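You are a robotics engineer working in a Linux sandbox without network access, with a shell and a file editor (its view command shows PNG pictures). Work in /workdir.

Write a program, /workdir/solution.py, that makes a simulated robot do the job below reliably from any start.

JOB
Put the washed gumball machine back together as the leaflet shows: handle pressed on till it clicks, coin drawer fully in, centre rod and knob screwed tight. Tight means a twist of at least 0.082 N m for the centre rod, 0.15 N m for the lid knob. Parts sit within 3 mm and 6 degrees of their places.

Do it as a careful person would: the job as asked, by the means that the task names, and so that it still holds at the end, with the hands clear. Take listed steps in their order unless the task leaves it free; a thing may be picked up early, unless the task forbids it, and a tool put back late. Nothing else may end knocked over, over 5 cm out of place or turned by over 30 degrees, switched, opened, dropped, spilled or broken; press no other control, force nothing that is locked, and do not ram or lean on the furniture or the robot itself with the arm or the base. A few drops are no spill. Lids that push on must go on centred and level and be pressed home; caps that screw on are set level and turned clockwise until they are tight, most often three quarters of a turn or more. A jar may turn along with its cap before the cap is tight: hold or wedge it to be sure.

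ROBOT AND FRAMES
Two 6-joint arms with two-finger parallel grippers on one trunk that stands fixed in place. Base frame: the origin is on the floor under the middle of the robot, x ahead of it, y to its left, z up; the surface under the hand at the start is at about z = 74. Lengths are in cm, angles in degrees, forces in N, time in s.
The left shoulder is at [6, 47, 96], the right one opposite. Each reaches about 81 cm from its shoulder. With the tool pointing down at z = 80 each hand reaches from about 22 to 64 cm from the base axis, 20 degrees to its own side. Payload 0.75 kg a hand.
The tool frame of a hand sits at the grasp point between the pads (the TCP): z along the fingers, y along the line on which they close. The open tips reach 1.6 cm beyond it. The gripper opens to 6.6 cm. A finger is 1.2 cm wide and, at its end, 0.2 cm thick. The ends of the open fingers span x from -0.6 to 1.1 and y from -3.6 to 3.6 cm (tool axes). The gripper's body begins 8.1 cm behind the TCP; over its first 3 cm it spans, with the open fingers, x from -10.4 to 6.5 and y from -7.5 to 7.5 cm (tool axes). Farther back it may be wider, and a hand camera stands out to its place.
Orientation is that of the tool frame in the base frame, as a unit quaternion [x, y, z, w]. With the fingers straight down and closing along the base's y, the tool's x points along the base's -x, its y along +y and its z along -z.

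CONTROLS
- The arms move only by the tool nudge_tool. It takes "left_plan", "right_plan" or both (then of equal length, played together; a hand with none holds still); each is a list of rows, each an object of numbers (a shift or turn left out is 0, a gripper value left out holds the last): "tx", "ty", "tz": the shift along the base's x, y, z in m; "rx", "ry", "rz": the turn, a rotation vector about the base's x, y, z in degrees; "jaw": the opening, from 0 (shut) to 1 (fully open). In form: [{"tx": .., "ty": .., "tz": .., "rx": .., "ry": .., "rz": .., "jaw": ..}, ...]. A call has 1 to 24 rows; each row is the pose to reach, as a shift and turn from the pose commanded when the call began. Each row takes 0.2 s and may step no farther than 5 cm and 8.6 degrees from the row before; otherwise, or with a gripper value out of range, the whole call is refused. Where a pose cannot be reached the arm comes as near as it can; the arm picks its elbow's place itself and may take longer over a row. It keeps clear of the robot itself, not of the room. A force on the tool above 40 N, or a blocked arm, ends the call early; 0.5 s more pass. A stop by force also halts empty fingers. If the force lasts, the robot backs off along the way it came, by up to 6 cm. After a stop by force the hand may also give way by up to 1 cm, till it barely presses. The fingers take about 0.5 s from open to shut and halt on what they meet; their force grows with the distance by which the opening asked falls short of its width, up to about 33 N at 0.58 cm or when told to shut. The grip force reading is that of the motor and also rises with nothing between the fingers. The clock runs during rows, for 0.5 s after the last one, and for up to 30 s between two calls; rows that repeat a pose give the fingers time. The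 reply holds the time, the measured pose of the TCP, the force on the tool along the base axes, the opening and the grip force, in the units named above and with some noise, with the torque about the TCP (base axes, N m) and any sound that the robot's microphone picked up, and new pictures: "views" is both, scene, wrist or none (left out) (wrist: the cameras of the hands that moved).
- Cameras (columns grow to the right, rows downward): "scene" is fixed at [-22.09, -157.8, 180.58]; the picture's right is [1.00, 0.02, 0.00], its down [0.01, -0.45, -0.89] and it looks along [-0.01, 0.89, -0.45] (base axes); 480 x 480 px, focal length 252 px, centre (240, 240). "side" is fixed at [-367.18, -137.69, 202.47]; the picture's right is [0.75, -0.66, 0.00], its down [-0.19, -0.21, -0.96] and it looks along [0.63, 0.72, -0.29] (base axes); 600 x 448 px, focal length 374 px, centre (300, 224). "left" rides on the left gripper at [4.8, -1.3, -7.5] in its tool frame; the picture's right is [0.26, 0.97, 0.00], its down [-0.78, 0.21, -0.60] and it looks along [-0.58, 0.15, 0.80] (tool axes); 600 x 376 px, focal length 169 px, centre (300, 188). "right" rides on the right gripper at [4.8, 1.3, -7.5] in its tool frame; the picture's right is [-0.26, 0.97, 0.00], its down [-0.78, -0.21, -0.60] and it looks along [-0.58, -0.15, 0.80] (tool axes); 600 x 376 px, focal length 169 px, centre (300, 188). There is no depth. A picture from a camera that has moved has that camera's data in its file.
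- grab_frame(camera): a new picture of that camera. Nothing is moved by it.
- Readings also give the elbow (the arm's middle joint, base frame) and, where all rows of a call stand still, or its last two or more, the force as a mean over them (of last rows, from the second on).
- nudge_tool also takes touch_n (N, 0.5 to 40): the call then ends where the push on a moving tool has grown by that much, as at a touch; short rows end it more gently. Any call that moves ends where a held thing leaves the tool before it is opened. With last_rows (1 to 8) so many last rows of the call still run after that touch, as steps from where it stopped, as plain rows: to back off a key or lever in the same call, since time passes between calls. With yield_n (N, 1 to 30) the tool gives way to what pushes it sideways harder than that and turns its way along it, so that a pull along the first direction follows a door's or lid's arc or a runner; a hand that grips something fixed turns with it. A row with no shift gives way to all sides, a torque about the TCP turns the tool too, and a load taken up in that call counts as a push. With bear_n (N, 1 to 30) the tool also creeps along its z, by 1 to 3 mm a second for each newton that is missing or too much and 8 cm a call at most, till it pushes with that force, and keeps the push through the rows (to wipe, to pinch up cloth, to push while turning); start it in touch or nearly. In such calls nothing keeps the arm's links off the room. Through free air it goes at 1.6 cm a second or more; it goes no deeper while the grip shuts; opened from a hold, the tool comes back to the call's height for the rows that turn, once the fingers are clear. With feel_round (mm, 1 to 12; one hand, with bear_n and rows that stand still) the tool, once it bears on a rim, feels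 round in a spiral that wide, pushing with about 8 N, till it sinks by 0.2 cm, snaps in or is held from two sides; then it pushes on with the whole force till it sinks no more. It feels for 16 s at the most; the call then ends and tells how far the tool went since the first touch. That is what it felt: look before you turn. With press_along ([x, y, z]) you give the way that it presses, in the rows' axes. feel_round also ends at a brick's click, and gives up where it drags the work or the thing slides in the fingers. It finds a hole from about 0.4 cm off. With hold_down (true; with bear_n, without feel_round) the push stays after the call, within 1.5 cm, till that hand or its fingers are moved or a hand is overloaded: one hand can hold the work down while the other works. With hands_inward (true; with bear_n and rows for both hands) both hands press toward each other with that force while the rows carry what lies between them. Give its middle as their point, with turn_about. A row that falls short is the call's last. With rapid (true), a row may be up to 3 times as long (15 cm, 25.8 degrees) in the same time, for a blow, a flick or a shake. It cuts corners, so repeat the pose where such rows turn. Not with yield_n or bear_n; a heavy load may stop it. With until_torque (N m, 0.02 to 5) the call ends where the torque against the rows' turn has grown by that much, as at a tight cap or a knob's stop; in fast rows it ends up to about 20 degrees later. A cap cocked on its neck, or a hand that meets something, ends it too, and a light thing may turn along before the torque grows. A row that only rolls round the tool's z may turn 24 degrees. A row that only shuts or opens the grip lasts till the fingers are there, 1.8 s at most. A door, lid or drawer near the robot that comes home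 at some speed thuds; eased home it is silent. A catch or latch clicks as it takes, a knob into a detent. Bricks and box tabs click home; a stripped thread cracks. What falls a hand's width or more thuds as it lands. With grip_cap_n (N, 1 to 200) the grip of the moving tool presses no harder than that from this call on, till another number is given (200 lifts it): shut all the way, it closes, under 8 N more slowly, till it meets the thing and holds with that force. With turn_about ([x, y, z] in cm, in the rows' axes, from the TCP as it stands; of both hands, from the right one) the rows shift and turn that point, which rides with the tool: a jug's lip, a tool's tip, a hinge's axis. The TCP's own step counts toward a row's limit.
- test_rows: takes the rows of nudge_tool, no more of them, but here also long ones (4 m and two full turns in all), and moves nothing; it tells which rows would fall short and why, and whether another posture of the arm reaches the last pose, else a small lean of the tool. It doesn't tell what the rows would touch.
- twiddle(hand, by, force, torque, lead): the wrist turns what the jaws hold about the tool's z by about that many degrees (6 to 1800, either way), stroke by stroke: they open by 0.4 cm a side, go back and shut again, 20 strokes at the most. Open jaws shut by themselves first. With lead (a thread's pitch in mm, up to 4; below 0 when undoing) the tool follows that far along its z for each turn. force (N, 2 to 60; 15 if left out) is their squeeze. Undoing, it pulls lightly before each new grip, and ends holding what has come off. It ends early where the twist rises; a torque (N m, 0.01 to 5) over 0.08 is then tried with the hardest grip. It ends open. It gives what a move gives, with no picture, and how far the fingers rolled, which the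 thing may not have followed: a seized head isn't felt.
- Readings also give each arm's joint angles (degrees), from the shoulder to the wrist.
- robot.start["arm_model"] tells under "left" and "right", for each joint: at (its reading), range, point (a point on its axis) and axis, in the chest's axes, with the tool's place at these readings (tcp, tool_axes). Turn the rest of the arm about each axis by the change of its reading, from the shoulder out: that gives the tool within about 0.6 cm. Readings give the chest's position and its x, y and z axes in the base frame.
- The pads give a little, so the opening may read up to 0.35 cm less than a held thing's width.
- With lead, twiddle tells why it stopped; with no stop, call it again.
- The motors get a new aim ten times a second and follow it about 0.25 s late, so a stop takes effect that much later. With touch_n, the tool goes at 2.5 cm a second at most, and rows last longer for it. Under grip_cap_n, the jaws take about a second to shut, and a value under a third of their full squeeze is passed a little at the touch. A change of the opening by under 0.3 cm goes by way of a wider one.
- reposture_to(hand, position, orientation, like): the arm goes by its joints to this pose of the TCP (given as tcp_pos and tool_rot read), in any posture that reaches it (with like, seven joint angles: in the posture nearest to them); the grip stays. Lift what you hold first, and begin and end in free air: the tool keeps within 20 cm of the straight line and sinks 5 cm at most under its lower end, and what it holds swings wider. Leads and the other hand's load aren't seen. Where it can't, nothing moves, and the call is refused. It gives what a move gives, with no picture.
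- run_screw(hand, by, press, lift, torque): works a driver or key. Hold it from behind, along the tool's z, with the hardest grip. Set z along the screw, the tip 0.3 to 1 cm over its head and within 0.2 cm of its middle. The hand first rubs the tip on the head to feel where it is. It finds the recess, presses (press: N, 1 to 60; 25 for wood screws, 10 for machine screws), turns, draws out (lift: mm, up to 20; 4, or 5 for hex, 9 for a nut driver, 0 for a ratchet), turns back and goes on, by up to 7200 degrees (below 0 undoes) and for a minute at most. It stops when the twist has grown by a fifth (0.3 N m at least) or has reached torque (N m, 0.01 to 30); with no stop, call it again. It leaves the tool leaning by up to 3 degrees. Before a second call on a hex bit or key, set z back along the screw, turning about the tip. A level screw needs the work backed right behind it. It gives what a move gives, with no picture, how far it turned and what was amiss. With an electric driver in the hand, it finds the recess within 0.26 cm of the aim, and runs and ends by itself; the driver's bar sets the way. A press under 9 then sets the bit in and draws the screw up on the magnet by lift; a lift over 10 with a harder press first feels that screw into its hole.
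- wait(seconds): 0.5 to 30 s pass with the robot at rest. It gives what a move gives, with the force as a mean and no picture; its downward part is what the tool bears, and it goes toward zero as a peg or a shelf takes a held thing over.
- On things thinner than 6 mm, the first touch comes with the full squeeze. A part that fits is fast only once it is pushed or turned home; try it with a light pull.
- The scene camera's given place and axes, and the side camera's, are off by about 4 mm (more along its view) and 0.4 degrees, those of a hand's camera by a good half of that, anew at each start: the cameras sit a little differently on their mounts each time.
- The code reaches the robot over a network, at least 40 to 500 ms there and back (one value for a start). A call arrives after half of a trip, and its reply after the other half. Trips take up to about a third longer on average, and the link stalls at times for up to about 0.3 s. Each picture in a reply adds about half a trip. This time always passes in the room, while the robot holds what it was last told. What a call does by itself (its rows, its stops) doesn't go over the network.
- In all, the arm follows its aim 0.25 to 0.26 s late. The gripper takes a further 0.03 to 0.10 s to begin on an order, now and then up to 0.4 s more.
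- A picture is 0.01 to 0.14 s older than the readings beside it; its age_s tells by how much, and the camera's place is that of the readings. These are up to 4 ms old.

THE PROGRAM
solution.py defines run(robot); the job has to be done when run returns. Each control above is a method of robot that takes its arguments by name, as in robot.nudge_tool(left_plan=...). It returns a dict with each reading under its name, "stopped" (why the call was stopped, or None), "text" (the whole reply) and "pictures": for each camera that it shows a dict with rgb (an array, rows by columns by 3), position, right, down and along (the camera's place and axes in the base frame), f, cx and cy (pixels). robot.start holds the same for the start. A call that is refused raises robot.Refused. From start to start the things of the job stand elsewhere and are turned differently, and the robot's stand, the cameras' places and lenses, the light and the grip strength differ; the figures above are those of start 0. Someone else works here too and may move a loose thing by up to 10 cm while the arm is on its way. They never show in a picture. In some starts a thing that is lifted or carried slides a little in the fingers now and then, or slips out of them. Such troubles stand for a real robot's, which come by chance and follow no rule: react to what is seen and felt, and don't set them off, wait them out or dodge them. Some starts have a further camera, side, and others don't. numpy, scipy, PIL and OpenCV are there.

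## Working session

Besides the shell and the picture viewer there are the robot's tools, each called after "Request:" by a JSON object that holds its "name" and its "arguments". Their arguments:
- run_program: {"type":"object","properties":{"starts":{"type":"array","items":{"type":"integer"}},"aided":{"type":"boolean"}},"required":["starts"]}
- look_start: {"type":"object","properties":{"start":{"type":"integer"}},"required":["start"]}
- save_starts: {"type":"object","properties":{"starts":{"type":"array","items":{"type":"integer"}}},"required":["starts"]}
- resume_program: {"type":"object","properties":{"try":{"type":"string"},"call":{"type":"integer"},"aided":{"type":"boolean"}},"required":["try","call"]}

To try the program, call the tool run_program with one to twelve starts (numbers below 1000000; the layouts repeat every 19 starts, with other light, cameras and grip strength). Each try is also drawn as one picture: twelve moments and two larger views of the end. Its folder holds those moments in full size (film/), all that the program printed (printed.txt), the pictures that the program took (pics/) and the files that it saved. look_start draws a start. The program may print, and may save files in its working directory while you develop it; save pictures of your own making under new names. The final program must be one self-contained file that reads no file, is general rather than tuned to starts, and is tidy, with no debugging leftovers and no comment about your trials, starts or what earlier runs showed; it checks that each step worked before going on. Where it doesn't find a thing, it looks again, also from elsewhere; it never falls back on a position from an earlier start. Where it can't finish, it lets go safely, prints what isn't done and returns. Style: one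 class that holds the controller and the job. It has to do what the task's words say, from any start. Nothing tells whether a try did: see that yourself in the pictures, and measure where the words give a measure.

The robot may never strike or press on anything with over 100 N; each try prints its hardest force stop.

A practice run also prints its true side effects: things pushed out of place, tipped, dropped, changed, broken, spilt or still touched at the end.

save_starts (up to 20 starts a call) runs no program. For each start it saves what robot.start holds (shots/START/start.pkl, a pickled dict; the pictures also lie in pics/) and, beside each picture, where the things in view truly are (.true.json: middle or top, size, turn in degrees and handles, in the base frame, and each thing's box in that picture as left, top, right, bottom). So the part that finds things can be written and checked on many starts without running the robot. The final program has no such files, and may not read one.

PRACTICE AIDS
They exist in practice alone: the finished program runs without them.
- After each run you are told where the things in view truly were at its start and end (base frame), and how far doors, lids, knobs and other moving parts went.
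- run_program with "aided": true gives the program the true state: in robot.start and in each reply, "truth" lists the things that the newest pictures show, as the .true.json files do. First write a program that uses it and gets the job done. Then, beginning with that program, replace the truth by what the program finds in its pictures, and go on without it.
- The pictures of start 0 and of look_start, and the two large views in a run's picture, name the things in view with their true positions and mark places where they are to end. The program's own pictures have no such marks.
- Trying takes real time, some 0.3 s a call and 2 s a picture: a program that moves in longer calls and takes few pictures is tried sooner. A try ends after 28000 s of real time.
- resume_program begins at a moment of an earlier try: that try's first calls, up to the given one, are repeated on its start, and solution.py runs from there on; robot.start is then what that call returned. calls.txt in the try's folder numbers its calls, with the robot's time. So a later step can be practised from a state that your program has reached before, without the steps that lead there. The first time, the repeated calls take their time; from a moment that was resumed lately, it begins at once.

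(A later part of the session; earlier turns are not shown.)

```bash
cd /workdir; wc src/*.py; cat src/c_parts.py; cat dev/mk.sh; ls dev
```

```text
   111    456   3346 src/a_head.py
   144   1088   7193 src/b_shapes.py
   152   1055   8397 src/c_parts.py
   152   1074   7276 src/d_arm.py
   249   1760  13477 src/e_vision.py
   132   1270   9531 src/f_holds.py
   502   3413  29666 src/g_core.py
   268   2188  18364 src/h_planning.py
   180    997   9688 src/i_handling.py
   326   2020  17765 src/j_fitting.py
   249   1876  16168 src/k_finding.py
    67    283   3008 src/y_job.py
     4      3     46 src/z_run.py
  2536  17483 143925 total


# ---------------------------------------------------------------- the parts
# Each part's frame lies under its middle as it stands on the table. The body's front is its -y side.

def rectangle(x0, x1, y0, y1, z=0.0, normal=(0, 0, 0)):
    return lines([(x0, y0, z), (x1, y0, z), (x1, y1, z), (x0, y1, z)], normal, closed=True)


def mirrored(x0, x1, *rest, **rounding):
    return join(box(x0, x1, *rest, **rounding), box(-x1, -x0, *rest, **rounding))


def body_shape():
    half, bore, floor, notch = 5.5, 4.8, 6.2, 0.95
    start = np.degrees(np.arcsin(notch / bore))
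    rim = arc(bore, 9, start, 180 - start, pieces=12)
    inner = rim[:, :2]
    outer = inner * half / np.abs(inner).max(1)[:, None]
    outer[[0, 3, 9, 12]] = (half, notch), (half, half), (-half, half), (-half, notch)
    cut = [(x, y, z) for x in (inner[0, 0], half) for y, z in ((-notch, 9), (-notch, 8.2), (notch, 8.2), (notch, 9))]
    wall = join(*[plain(prism([inner[i], outer[i], outer[i + 1], inner[i + 1]], floor, 9)) for i in range(12)],
                plain(box(bore, half, -notch, notch, floor, 8.2)), lines(rim), lines(cut[:4]), lines(cut[4:]),
                lines([cut[3], cut[7], (half, 5.1, 9)]), lines([cut[0], cut[4], (half, -5.1, 9)]),
                lines([(-5.1, half, 9), (5.1, half, 9)]))
    sides = box(-half, half, -half, half, 0, 9, side=0.44)[1][np.arange(12) % 3 != 1]
    front, flank = spin(X, 90), spin(Z, 90) @ spin(X, 90)
    return join(plain(box(-half, half, -half, half, 0, floor)), wall, placed(spin(Z, 180), wall), (NO_FACES, sides),
                lines(arc(bore - 0.02, floor)), lines(arc(1.12, floor + 0.02, centre=(0, -3), pieces=16)),
                lathe([(0.71, floor), (0.71, 8.2), (0.31, 8.2), (0.31, 8.19)], 10),
                placed(flank, join(rectangle(-4.02, 4.02, 3.84, 6.43, half, Z), rectangle(-2.1, 2.1, 0.6, 2.9, half, Z))),
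                placed(front, rectangle(-1.3, 1.3, 1.18, 3.38, half, Z)),
                mirrored(2.6, 3.11, -6, -half, 0, 8.5), mirrored(2.1, 3.11, -6.3, -6, 0, 8.5),
                box(-2.6, 2.6, -6.3, -half, 0, 0.5))


def drawer_shape():
    return join(box(-4.05, 1.68, -1.98, 1.98, 0, 2.19, side=0.25), box(1.68, 1.94, -2.4, 2.4, 0, 2.7),
                box(1.94, 4.05, -0.56, 0.56, 0.75, 2.17, side=0.1, top=0.1, foot=0.1), rectangle(-3.8, 1.42, -1.72, 1.72, 2.19))


def chute_shape():
    frame = join(mirrored(1.28, 2.5, 1.12, 1.5, 0, 3.4), box(-2.5, 2.5, 1.12, 1.5, 0, 0.73),
                 box(-2.5, 2.5, 1.12, 1.5, 2.88, 3.4), box(-1.27, 1.27, -1.5, 1.12, 0.17, 0.4))
    window = join(*[placed(spin(X, 90), rectangle(-1.28, 1.28, 0.73, 2.88, -y)) for y in (1.12, 1.5)])
    return join(plain(frame), wire(box(-2.5, 2.5, 1.12, 1.5, 0, 3.4)), window,
                mirrored(1.27, 1.55, -1.5, 1.12, 0.17, 2.16), box(-1.27, 1.27, -1.5, -1.2, 0.17, 1.38))


def plate_shape():
    shaft = join(lathe([(0.9, 0.39), (0.9, 0.7), (0, 0.7)]), box(-0.3, 0.3, -0.3, 0.3, 0.7, 1.6, top=0.08))
    return join(box(-2.5, 2.5, -2.39, 2.39, 0, 0.39), box(-1.5, 1.5, 1, 2.33, 0.39, 1.68, side=0.06, top=0.06),
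                rectangle(-1.42, 1.42, 1.08, 2.3, 1.69), placed(shift(0, -0.91), shaft))


def handle_shape():
    return join(box(-1.9, 1.9, -0.54, 0.54, 1.12, 2.39, side=0.25, top=0.25, foot=0.25),
                box(-0.7, 0.7, -0.7, 0.7, 0, 1.06))


def wheel_shape():
    holes = [placed(spin(Z, a), lines(arc(1.1, 1, centre=(3, 0), pieces=14))) for a in (0, 120, 240)]
    return join(lathe([(4.6, 0), (4.6, 1), (1.39, 1), (1.39, 1.98), (0.83, 1.98), (0.83, 0)]), *holes)


def baffle_shape():
    half = join(box(4.55, 5.4, -0.85, 0.85, 0, 0.29), rectangle(-1.39, 1.39, 1.62, 3.89, 0.29))
    return join(lathe([(4.6, 0), (4.6, 0.29), (1.13, 0.29), (1.13, 1.5), (0.5, 1.5), (0.5, 0)]),
                half, placed(spin(Z, 180), half))


def rod_shape():
    return join(lathe([(0.3, 0), (0.3, 2.1)], 8), prism(carry(spin(Z, np.arange(30, 360, 60)), X * 0.7)[:, :2], 2.1, 11.45),
                lathe([(0.3, 11.45), (0.3, 13.9), (0, 14)], 8))


def rest_shape():
    return join(box(-3, 3, -3, 3, 0, 0.5), lathe([(1.59, 0.5), (1.59, 3), (0, 3)]))


def ring_shape():
    return lathe([(4.7, 0), (4.7, 0.3), (5.5, 0.3), (5.5, 1.6), (4.95, 1.6), (4.95, 0.7), (4.2, 0.7), (4.2, 0.27)], 32)


def globe_shape():
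    outer = np.array([(4.8, 0), (4.8, 1.07), (5.56, 2), (6.11, 3.2), (6.34, 4.4), (6.23, 5.6), (5.88, 6.8), (5.02, 7.9),
                      (3.99, 9.25), (3.99, 10)])
    inner = outer - (0.29, 0)
    shell, lining = lathe(np.r_[inner[:1], outer, inner[::-1], outer[:1]], crease=179)[1], lathe(inner)[1]
    return NO_FACES, np.r_[shell[shell[:, 12] != 0], lining[lining[:, 12] < 0]]


def lid_shape():
    return lathe([(4.55, 0), (4.55, 0.89), (1.32, 1.23), (1.32, 2.31), (0.39, 2.31), (0.39, 1)])


def knob_shape():
    return lathe([(0.36, 0.6), (0.36, 0), (1.28, 0), (1.28, 1.38), (0.85, 1.7), (0, 1.8)])


def solid(x, y, z, rounded=False):
    """Upright block, or cylinder, between the given bounds; the hands keep clear of these."""
    low, high = np.transpose([(-v, v) if np.isscalar(v) else v for v in (x, y, z)]).astype(float)
    return SimpleNamespace(middle=(low + high) / 2, half=(high - low) / 2, radius=rounded * (high[0] - low[0]) / 2)


def disc(radius, z0, z1):
    return solid(radius, radius, (z0, z1), rounded=True)


def resting(shape, tumble):
    """The pose in which a shape lies on the table after this turn, with its middle over the origin."""
    corners = np.r_[shape[0].reshape(-1, 3), shape[1][:, :3]] @ turn(tumble).T
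    low, high = corners.min(0), corners.max(0)
    return pose(-np.r_[(low + high)[:2] / 2, low[2]], turn(tumble))


def is_tumbled(place):
    return place[2, 2] < 0.85


def part(title, shape, spacing, solids, seat=None, period=360, contrast=3.0, tumbles=(), standing=np.eye(4)):
    """Seat is the part's pose in the finished machine, period the turn after which it looks the same (0: round).
    Its lies on the table are the standing one, and those after each of the tumbles that it may take if it falls."""
    return SimpleNamespace(title=title, shape=shape, model=sampled(shape, spacing, contrast), solids=solids, seat=seat, period=period,
                           reach=norm(shape[1][:, :2]).max(), lies=[standing] + [resting(shape, tumble) for tumble in tumbles])


PARTS = dict(
    body=part('body', body_shape(), 0.4, [solid(5.5, 5.5, (0, 9)), solid(3.1, (-6.3, -5.5), (0, 8.5))], np.eye(4)),
    drawer=part('coin drawer', drawer_shape(), 0.2, [solid((-4.05, 1.94), 2.4, (0, 2.7)), solid((1.94, 4.05), 0.6, (0, 2.2))],
                shift(3.84, 0, 0.6), tumbles=[(0, -90, 0), (90, -7, 0), (-90, -7, 0), (0, -175, 0)]),
    chute=part('chute', chute_shape(), 0.2, [solid(2.5, (1.1, 1.5), (0, 3.4)), solid(1.55, 1.5, (0, 2.2))],
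               shift(0, -7.06, 0.5), tumbles=[(-90, 0, 0), (90, 0, 0), (155, 0, 0), (31, 85, 0), (31, -85, 0)]),
    plate=part('coin plate', plate_shape(), 0.2, [solid(2.5, 2.4, (0, 0.4)), solid(1.5, (-1.3, 2.4), (0, 1.7))],
               shift(0, -5.555, 6.29) @ spin(X, 90), tumbles=[(-93, 0, 0), (178, 0, 0)]),
    handle=part('handle', handle_shape(), 0.12, [solid(1.9, 0.7, (0, 2.4))], shift(0, -6.255, 5.38) @ spin(X, 90), 180,
                tumbles=[(97, 0, 0), (0, 43, 0), (0, 90, 0), (180, 0, 0)]),
    wheel=part('dispensing wheel', wheel_shape(), 0.35, [disc(4.6, 0, 1), disc(1.4, 0, 2)], shift(z=6.2), 120),
    baffle=part('baffle plate', baffle_shape(), 0.35, [disc(4.6, 0, 0.3), solid(5.4, 0.85, (0, 0.3)), disc(1.15, 0, 1.5)],
                shift(z=8.2), 180),
    rod=part('centre rod', rod_shape(), 0.25, [disc(0.7, 0, 14)], shift(z=7.6), 60, tumbles=[(0, 90, 0)], standing=shift(z=0.9)),
    ring=part('globe ring', ring_shape(), 0.4, [disc(5.5, 0, 1.6)], shift(z=8.6), 0),
    globe=part('globe', globe_shape(), 0.4, [disc(4.8, 0, 1), disc(6.4, 1, 8), disc(4.4, 8, 10)], shift(z=9.3), 0, 1.3,
               tumbles=[(95, 0, 0), (180, 0, 0)]),
    lid=part('lid', lid_shape(), 0.35, [disc(4.55, 0, 1.2), disc(1.32, 0, 2.3)], shift(z=18.6), 0),
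    knob=part('lid knob', knob_shape(), 0.15, [disc(1.3, 0, 1.8)], shift(z=20.9), 0, tumbles=[(90, 0, 0), (180, 0, 0)]),
    rest=part('rod rest', rest_shape(), 0.3, [solid(3, 3, (0, 0.5)), disc(1.6, 0, 3)], period=90))


def nearest_lie(name, place):
    return max(PARTS[name].lies, key=lambda lie: lie[2, :3] @ place[2, :3])
#!/bin/bash
cd /workdir; cat src/[a-y]_*.py dev/devbase.py dev/common.py dev/$1.py > solution.py; python -c "import ast;ast.parse(open('solution.py').read())"
base0.py
base1.py
cache.py
calls.py
common.py
crop.py
devbase.py
ent.py
fake.py
fr.py
insp.py
kin.py
lib.py
logs.py
m_body.py
m_finger.py
m_finger2.py
m_globe.py
m_globe2.py
m_more.py
m_parts.py
measure.py
mk.sh
moved.py
n.sh
names.py
off.py
pics.py
plantest.py
pp.py
refit.py
sc.sh
show.py
slips.py
stat.py
state0.pkl
state1.pkl
state10.pkl
state11.pkl
state12.pkl
state13.pkl
state14.pkl
state15.pkl
state16.pkl
state17.pkl
state18.pkl
state2.pkl
state3.pkl
state4.pkl
state5.pkl
state6.pkl
state7.pkl
state8.pkl
state9.pkl
sub.py
t_body.py
t_find.py
t_gl.py
t_globe.py
t_hold.py
t_id.py
t_idall.py
t_knob.py
t_perch.py
t_reach.py
t_rod.py
t_rod2.py
t_route.py
t_st.py
t_turn.py
truth.py
v_hand.py
x1.py
x10.py
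x11.py
x2.py
x3.py
x4.py
x5.py
x6.py
x7.py
x8.py
x9.py
xb.py
xd.py
xf.py
xg.py
xm.py
xw.py
```

```bash
cd /workdir; cat src/f_holds.py; cat dev/xg.py
```

```text
# ---------------------------------------------------------------- how the parts are held and put in

ROUND, FLATS = np.arange(0, 360, 20), np.arange(30, 390, 60)
CENTRED = np.array([0.08, 0, 0.8])  # a pinch on the wrist's axis, for what is screwed
TIPS = np.array([0.37, 0, 1.25])  # a pinch for what lies very low
GLOBE_RIM = np.array([0, 3.85, 9.75])
LEANS = np.array([-58, -50, -40, -25, -10, 0, 10, 20, 30, 40, 47])
LOW, UPRIGHT, SKEWS = LEANS[:2], LEANS[2:], (0, -22, 22)


def grasps(contact, width, azimuths, leans=LEANS, about=(0,), skews=(0,), best=5, spare=1.8, final=True, pinch=PINCH,
           extra=0.0):
    """Grasps in a part's frame. The fingertips meet at contact and close along y turned by the azimuth; the hand
    leans away from its camera's side; about repeats all that round the part's axis. The hand may approach skewed,
    and then turns the part as it shuts. Only final grasps can fit the part."""
    about, azimuth, lean, skew = grid(about, azimuths, leans, skews)
    fields = dict(tool=(4, 4), approach=(4, 4), pinch=3, cost=(), width=(), opening=(), about=(), lean=(), skew=(), final=())
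    found = np.recarray(len(lean), [(name, bool if name == 'final' else float, shape) for name, shape in fields.items()])
    found.tool, found.approach = (spin(Z, about) @ pose(contact) @ spin(Z, azimuth + k * skew) @ spin(Y, 180 + lean) @ pose(-pinch)
                                  for k in (0, 1))
    found.cost = np.minimum(((lean - best) / 25) ** 2, np.abs(lean - best) / 15) + np.abs(skew) / 6 + extra
    found.width, found.opening = width, np.minimum(width + spare + 0.6 * (skew != 0), OPEN)
    found.final, found.pinch, found.about, found.lean, found.skew = final, pinch, about, lean, skew
    return found


def hub_grasps(height, width, leans):
    return [grasps((0, 0, height), width, ROUND, leans), grasps((0, 0, height), width, ROUND, np.setdiff1d(LEANS, leans), final=False)]


def all_round(contact, width, azimuth, leans=np.arange(-180, 180, 15)):
    """Grasps from round one closing line, for a part that has tumbled."""
    return np.concatenate([grasps(contact, width, [azimuth + 90 - 90 * s], s * leans, spare=1.6, final=False, pinch=TIPS, extra=3)
                           for s in (1, -1)])


GRASPS = {name: np.concatenate(families).view(np.recarray) for name, families in dict(
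    body=[grasps((0, 5.15, height), 0.7, [0, 180], leans, about=[0, 90, 180, 270], spare=2.3)
          for height, leans in ((7.2, [-25, -10, 0, 10, 20]), (7.6, [30]), (7.9, [-40, 40]), (8.15, [47]), (8.4, [54]))],
    drawer=[grasps((3.2, 0, 1.45), 1.12, [0], [25, 30, 35, 40, 45], best=38),
            grasps((-1.2, 0, 1.4), 3.96, [0, 180], skews=SKEWS, final=False),
            grasps((-3.9, 0, 1.6), 0.3, [90, 270], UPRIGHT, final=False),
            grasps((3.5, 0, 1.45), 1.12, [180], LOW, skews=(0, -22, 22, -40, 40), final=False, extra=1),
            grasps((-3, 0, 1.5), 3.96, [0], LOW, skews=(0, -20, 20, -35, 35), final=False, extra=1),
            grasps((-1.05, 1.5, 1.5), 5.99, [270], LOW, final=False, extra=5),
            grasps((-1.05, -1.5, 1.5), 5.99, [90], LOW, final=False, extra=5), all_round((-2.3, 0, 1.1), 3.96, 0)],
    chute=[grasps((0, -0.1, 1.4), 3.1, [270], [25, 30, 35, 40, 45], best=35),
           grasps((0, -0.2, 1.5), 3.1, [270], LEANS[5:], skews=SKEWS, final=False),
           grasps((0, -0.2, 1.5), 3.1, [90], LEANS[:6], skews=SKEWS, final=False),
           grasps((0, 1.31, 1.9), 5, [90, 270], spare=1.6, final=False),
           grasps((0, 1.31, 3), 0.38, [0, 180], skews=SKEWS, final=False),
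           all_round((0, 1.31, 1.9), 5, 90), all_round((0, -0.2, 1.3), 3.1, 270, np.arange(60, 140, 15))],
    plate=[grasps((0, 1.66, 1.25), 3, [90], [30, 35, 40, 45], best=42),
           grasps((0, 1.66, 1.25), 3, [90, 270], skews=SKEWS, final=False),
           grasps((0, 1.66, 1.3), 1.33, [0, 180], spare=1.3, final=False), all_round((0, 0.5, 0.25), 5, 90)],
    handle=[grasps((0, 0, 1.75), 3.8, [90], [25, 30, 35, 40, 45], about=[0, 180], best=36),
            grasps((0, 0, 1.75), 3.8, [90, 270], final=False),
            grasps((0, 0, 1.85), 1.08, [0, 180], skews=(0, -25, 25, -45, 45), final=False), all_round((0, 0, 1.65), 3.8, 90)],
    wheel=hub_grasps(1.75, 2.78, UPRIGHT), baffle=hub_grasps(1.1, 2.26, UPRIGHT), lid=hub_grasps(1.95, 2.64, UPRIGHT[:5]),
    rod=[grasps((0, 0, 10), 1.21, FLATS, [0], best=0, pinch=CENTRED),
         grasps((0, 0, 10), 1.21, FLATS, [-62, -54, -47, -40, -30, -20, 58], skews=(0, -18, 18), best=0, extra=2.5),
         grasps((0, 0, 10), 1.4, [0], [-62, -54, -47, -40], pinch=TIPS, extra=3),
         *[all_round((0, 0, along), 1.4, 180, np.arange(30, 155, 15)) for along in (7, 5, 9, 3, 10.7)]],
    ring=[grasps((0, 5.24, height), 0.45, [0, 180], leans, about=ROUND, spare=1.6)
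          for height, leans in ((1.55, [-10, 0, 10]), (1.65, [-40, -25, 20, 30, 40, 47]))],
    globe=[grasps(GLOBE_RIM, 0.3, [0, 180], np.r_[UPRIGHT, 54], about=ROUND, spare=2.2),
           grasps((0, 4.65, 0.3), 0.3, [0, 180], [130, 140, 220, 230], about=[90, 270], best=180, spare=2.2, final=False)],
    knob=[grasps((0, 0, 1.05), 2.56, ROUND, [0], pinch=CENTRED), grasps((0, 0, 0.9), 2.56, ROUND, final=False),
          all_round((0, 0, 0.85), 2.56, 90)]).items()}


def stage(out, aside=(0, 0, 0), tilt=(0, 0, 0), within=0.05):
    """A pose on the way in: how far the nose is before the entry, its offset and tilt, and its tolerance (body's axes)."""
    return SimpleNamespace(out=out, aside=np.array(aside), tilt=np.array(tilt), within=np.array(within))


def entry(way, gates, play, clear=0, nose=(0, 0, 0), stages=None, guide='body', spare=1.2, wiggle=0, rim=0):
    """From its seat a part comes out along way (body's frame); it passes narrow places at the gates and is free beyond
    them and clear. Its nose (own frame) goes in first, with about this play, by these stages. Guide is the part that
    it has to be lined up with, spare how far the fingers may open on it, wiggle how far it is turned to find a notch,
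    and rim the radius of an edge that may catch on one side."""
    stages = stages or [stage(0.17, within=0.05 + 0.07 * np.abs(way)), stage(-0.45, within=0.25 + 0.021 * rim)]
    return SimpleNamespace(way=way, gates=gates, play=np.array(play), clear=max([clear] + gates), nose=nose, stages=stages,
                           guide=guide, spare=spare, wiggle=wiggle, rim=rim)


DOWN_THE_FACE = [stage(0.75, (0, -0.25, 0), within=(0.2, 0.15, 0.3)),
                 stage(0.25, (0, -0.25, 0), within=(0.15, 0.15, 0.12)),
                 stage(0.2, (0, 0.1, 0), within=(0.04, 0.17, 0.12)),
                 stage(-0.4, (0, 0.1, 0), within=0.22)]
CORNER_FIRST = [stage(0.2, (0, -0.25, -0.3), (0, -7, 4.5), (0.15, 0.12, 0.1)),
                stage(-0.17, (0, -0.25, -0.3), (0, -7, 4.5), (0.08, 0.2, 0.2)),
                stage(-0.17, (0, 0.3, 0.6), (0, -7, 4.5), (0.15, 0.25, 0.25)),
                stage(-0.8, (0, 0.25, 0.95), (0, -1, 2), 0.55)]
EDGE_FIRST = [stage(0.25, (0, -0.55, 0), (-5, 0, 0), (0.1, 0.15, 0.15)),
              stage(-0.3, (0, -0.55, 0), (-5, 0, 0), (0.15, 0.2, 0.15)),
              stage(-0.35, (0, 0.4, 0), (-5, 0, 0), (0.2, 0.35, 0.2)),
              stage(-0.9, (0, 0.3, 0), within=0.5)]
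LEVEL = (0.11, 0.11, 0)
ENTRIES = dict(
    drawer=entry(X, [5.71], (0, 0.1, 0.1), nose=(-4.05, 1.98, 2.19), stages=CORNER_FIRST),
    chute=entry(Z, [8], (0.12, 0, 0), nose=(0, 1.5, 0), stages=DOWN_THE_FACE),
    plate=entry(Z, [4.6], (0.12, 0, 0), nose=(0, -2.4, 0), stages=DOWN_THE_FACE, spare=0.4),
    handle=entry(-Y, [0.9], (0.08, 0, 0.08), stages=[stage(0.4, within=(0.05, 0.15, 0.05)), stage(-0.6)], guide='plate'),
    wheel=entry(Z, [2.8, 2], LEVEL), baffle=entry(Z, [0.8], LEVEL, wiggle=6, rim=4.6), rod=entry(Z, [2.1], LEVEL),
    ring=entry(Z, [0.4], LEVEL, 13.4, rim=4.7), globe=entry(Z, [0.9], (0.2, 0.2, 0), 12.7, (0, 4.8, 0), EDGE_FIRST),
    lid=entry(Z, [2, 0.7], LEVEL, 3, guide='rod'), knob=entry(Z, [], LEVEL, 0.7, guide='rod'))
# A thread starts this far above its seat. So many strokes must stop, each followed by a brisk turn in which the fingers
# may slip, before the part is tried with the proof torque (N m).
THREADS = dict(rod=SimpleNamespace(start=0.6, stops=1, brisk_turn=0, proof=0.14),
               knob=SimpleNamespace(start=0.7, stops=3, brisk_turn=45, proof=0.16))
# How a part may sit askew: raised by so much, and tilted by so much about a point this high up its axis.
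PERCHES = dict(wheel=[(0.45, 6, 0), (0.6, 14, 0)], baffle=[(0.45, 6, 0), (0.4, 12, 0), (0.3, 20, 0)], ring=[(0.45, 6, 0)],
               globe=[(0.45, 6, 0), (0.5, 10, 5)], lid=[(0.45, 6, 0), (1, 12, 1), (2, 24, 1)], knob=[(0.45, 6, 0)])
LEAST_WORTH = dict(wheel=0.5, baffle=0.45, ring=0.42, globe=0.42, lid=0.55)  # the empty seat fits nearly so well
HANGING = ('ring', 'globe')  # held by their wall, so that they sag in the fingers
HUBBED = ('wheel', 'baffle')  # held by a round hub, so that they may twist in the fingers


def symmetries(name):
    """The turns of the body's frame that leave the part's seat as it is."""
    seat = PARTS[name].seat
    return seat @ spin(Z, np.arange(0, 360, 20 if name == 'rod' else PARTS[name].period or 20)) @ inverse(seat)


def is_home(name, miss):
    """Whether a part that is this step away from its seat counts as in place."""
    period = PARTS[name].period
    turned = period and name not in THREADS and abs(wrap(miss[5], period)) > 5
    return norm(miss[:3]) < 0.3 and norm(miss[3:5]) < 3.5 and not turned
def job(me):
    me.random=np.random.default_rng(int(me.robot.start['right_tcp_pos'][0]*100)); me.persist(me.survey); me.persist(me.map_table)
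    for arm in reversed(me.arms.values()): me.persist(me.calibrate,arm)
    name='globe'
    for seq in ([1,2],[1],[0]):
        note('TEST',name,seq)
        try:
            for k,i in enumerate(seq):
                me.make_room(name)
                def lay():
                    best=None
                    for a in range(0,360,60 if not me.tumbled(name) else 360):
                        me.new_spot(name,me.where(name)@spin(Z,60*(a>0)),(.3,.3,3)); p=me.plan_laying(name,PARTS[name].lies[i],me.where('body'),np.zeros((0,3)))
                        if best is None or p.cost<best[0].cost: best=p,me.spots[name]
                    me.spots[name]=best[1]; return best[0]
                G=GRASPS[name]
                if i==1: GRASPS[name]=G[(G.tool[:,1,2]<-.45)]
                try: plan=lay()
                finally: GRASPS[name]=G
                if k<len(seq)-1 or not np.isfinite(plan.cost):
                    try: me.move(name,plan)
                    except RuntimeError as e: note('setup',e); me.free_hand(plan.arm); me.find(name)
                    continue
                arm=plan.arm; me.pick(name,plan); me.travel(arm,posture_near(arm.side,shift(z=3)@plan.target@inverse(arm.hold),plan.there))
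                me.slide(arm,shift(z=.7 if i else 9)@plan.target@inverse(arm.hold))
            arm.held=None; me.grip(arm,arm.gap+2); arm.held=name; me.lose_hold(arm)
        except RuntimeError as e: note('setup',e)
        me.robot.wait(seconds=1)
        try:
            for arm in me.arms.values(): me.free_hand(arm)
            me.persist(lambda:0)
        except RuntimeError as e: note('FAILED',name); print('FAILED',name); return
        note('END',name); me.tell(name)
def run(robot): dev_run(robot,job)
```

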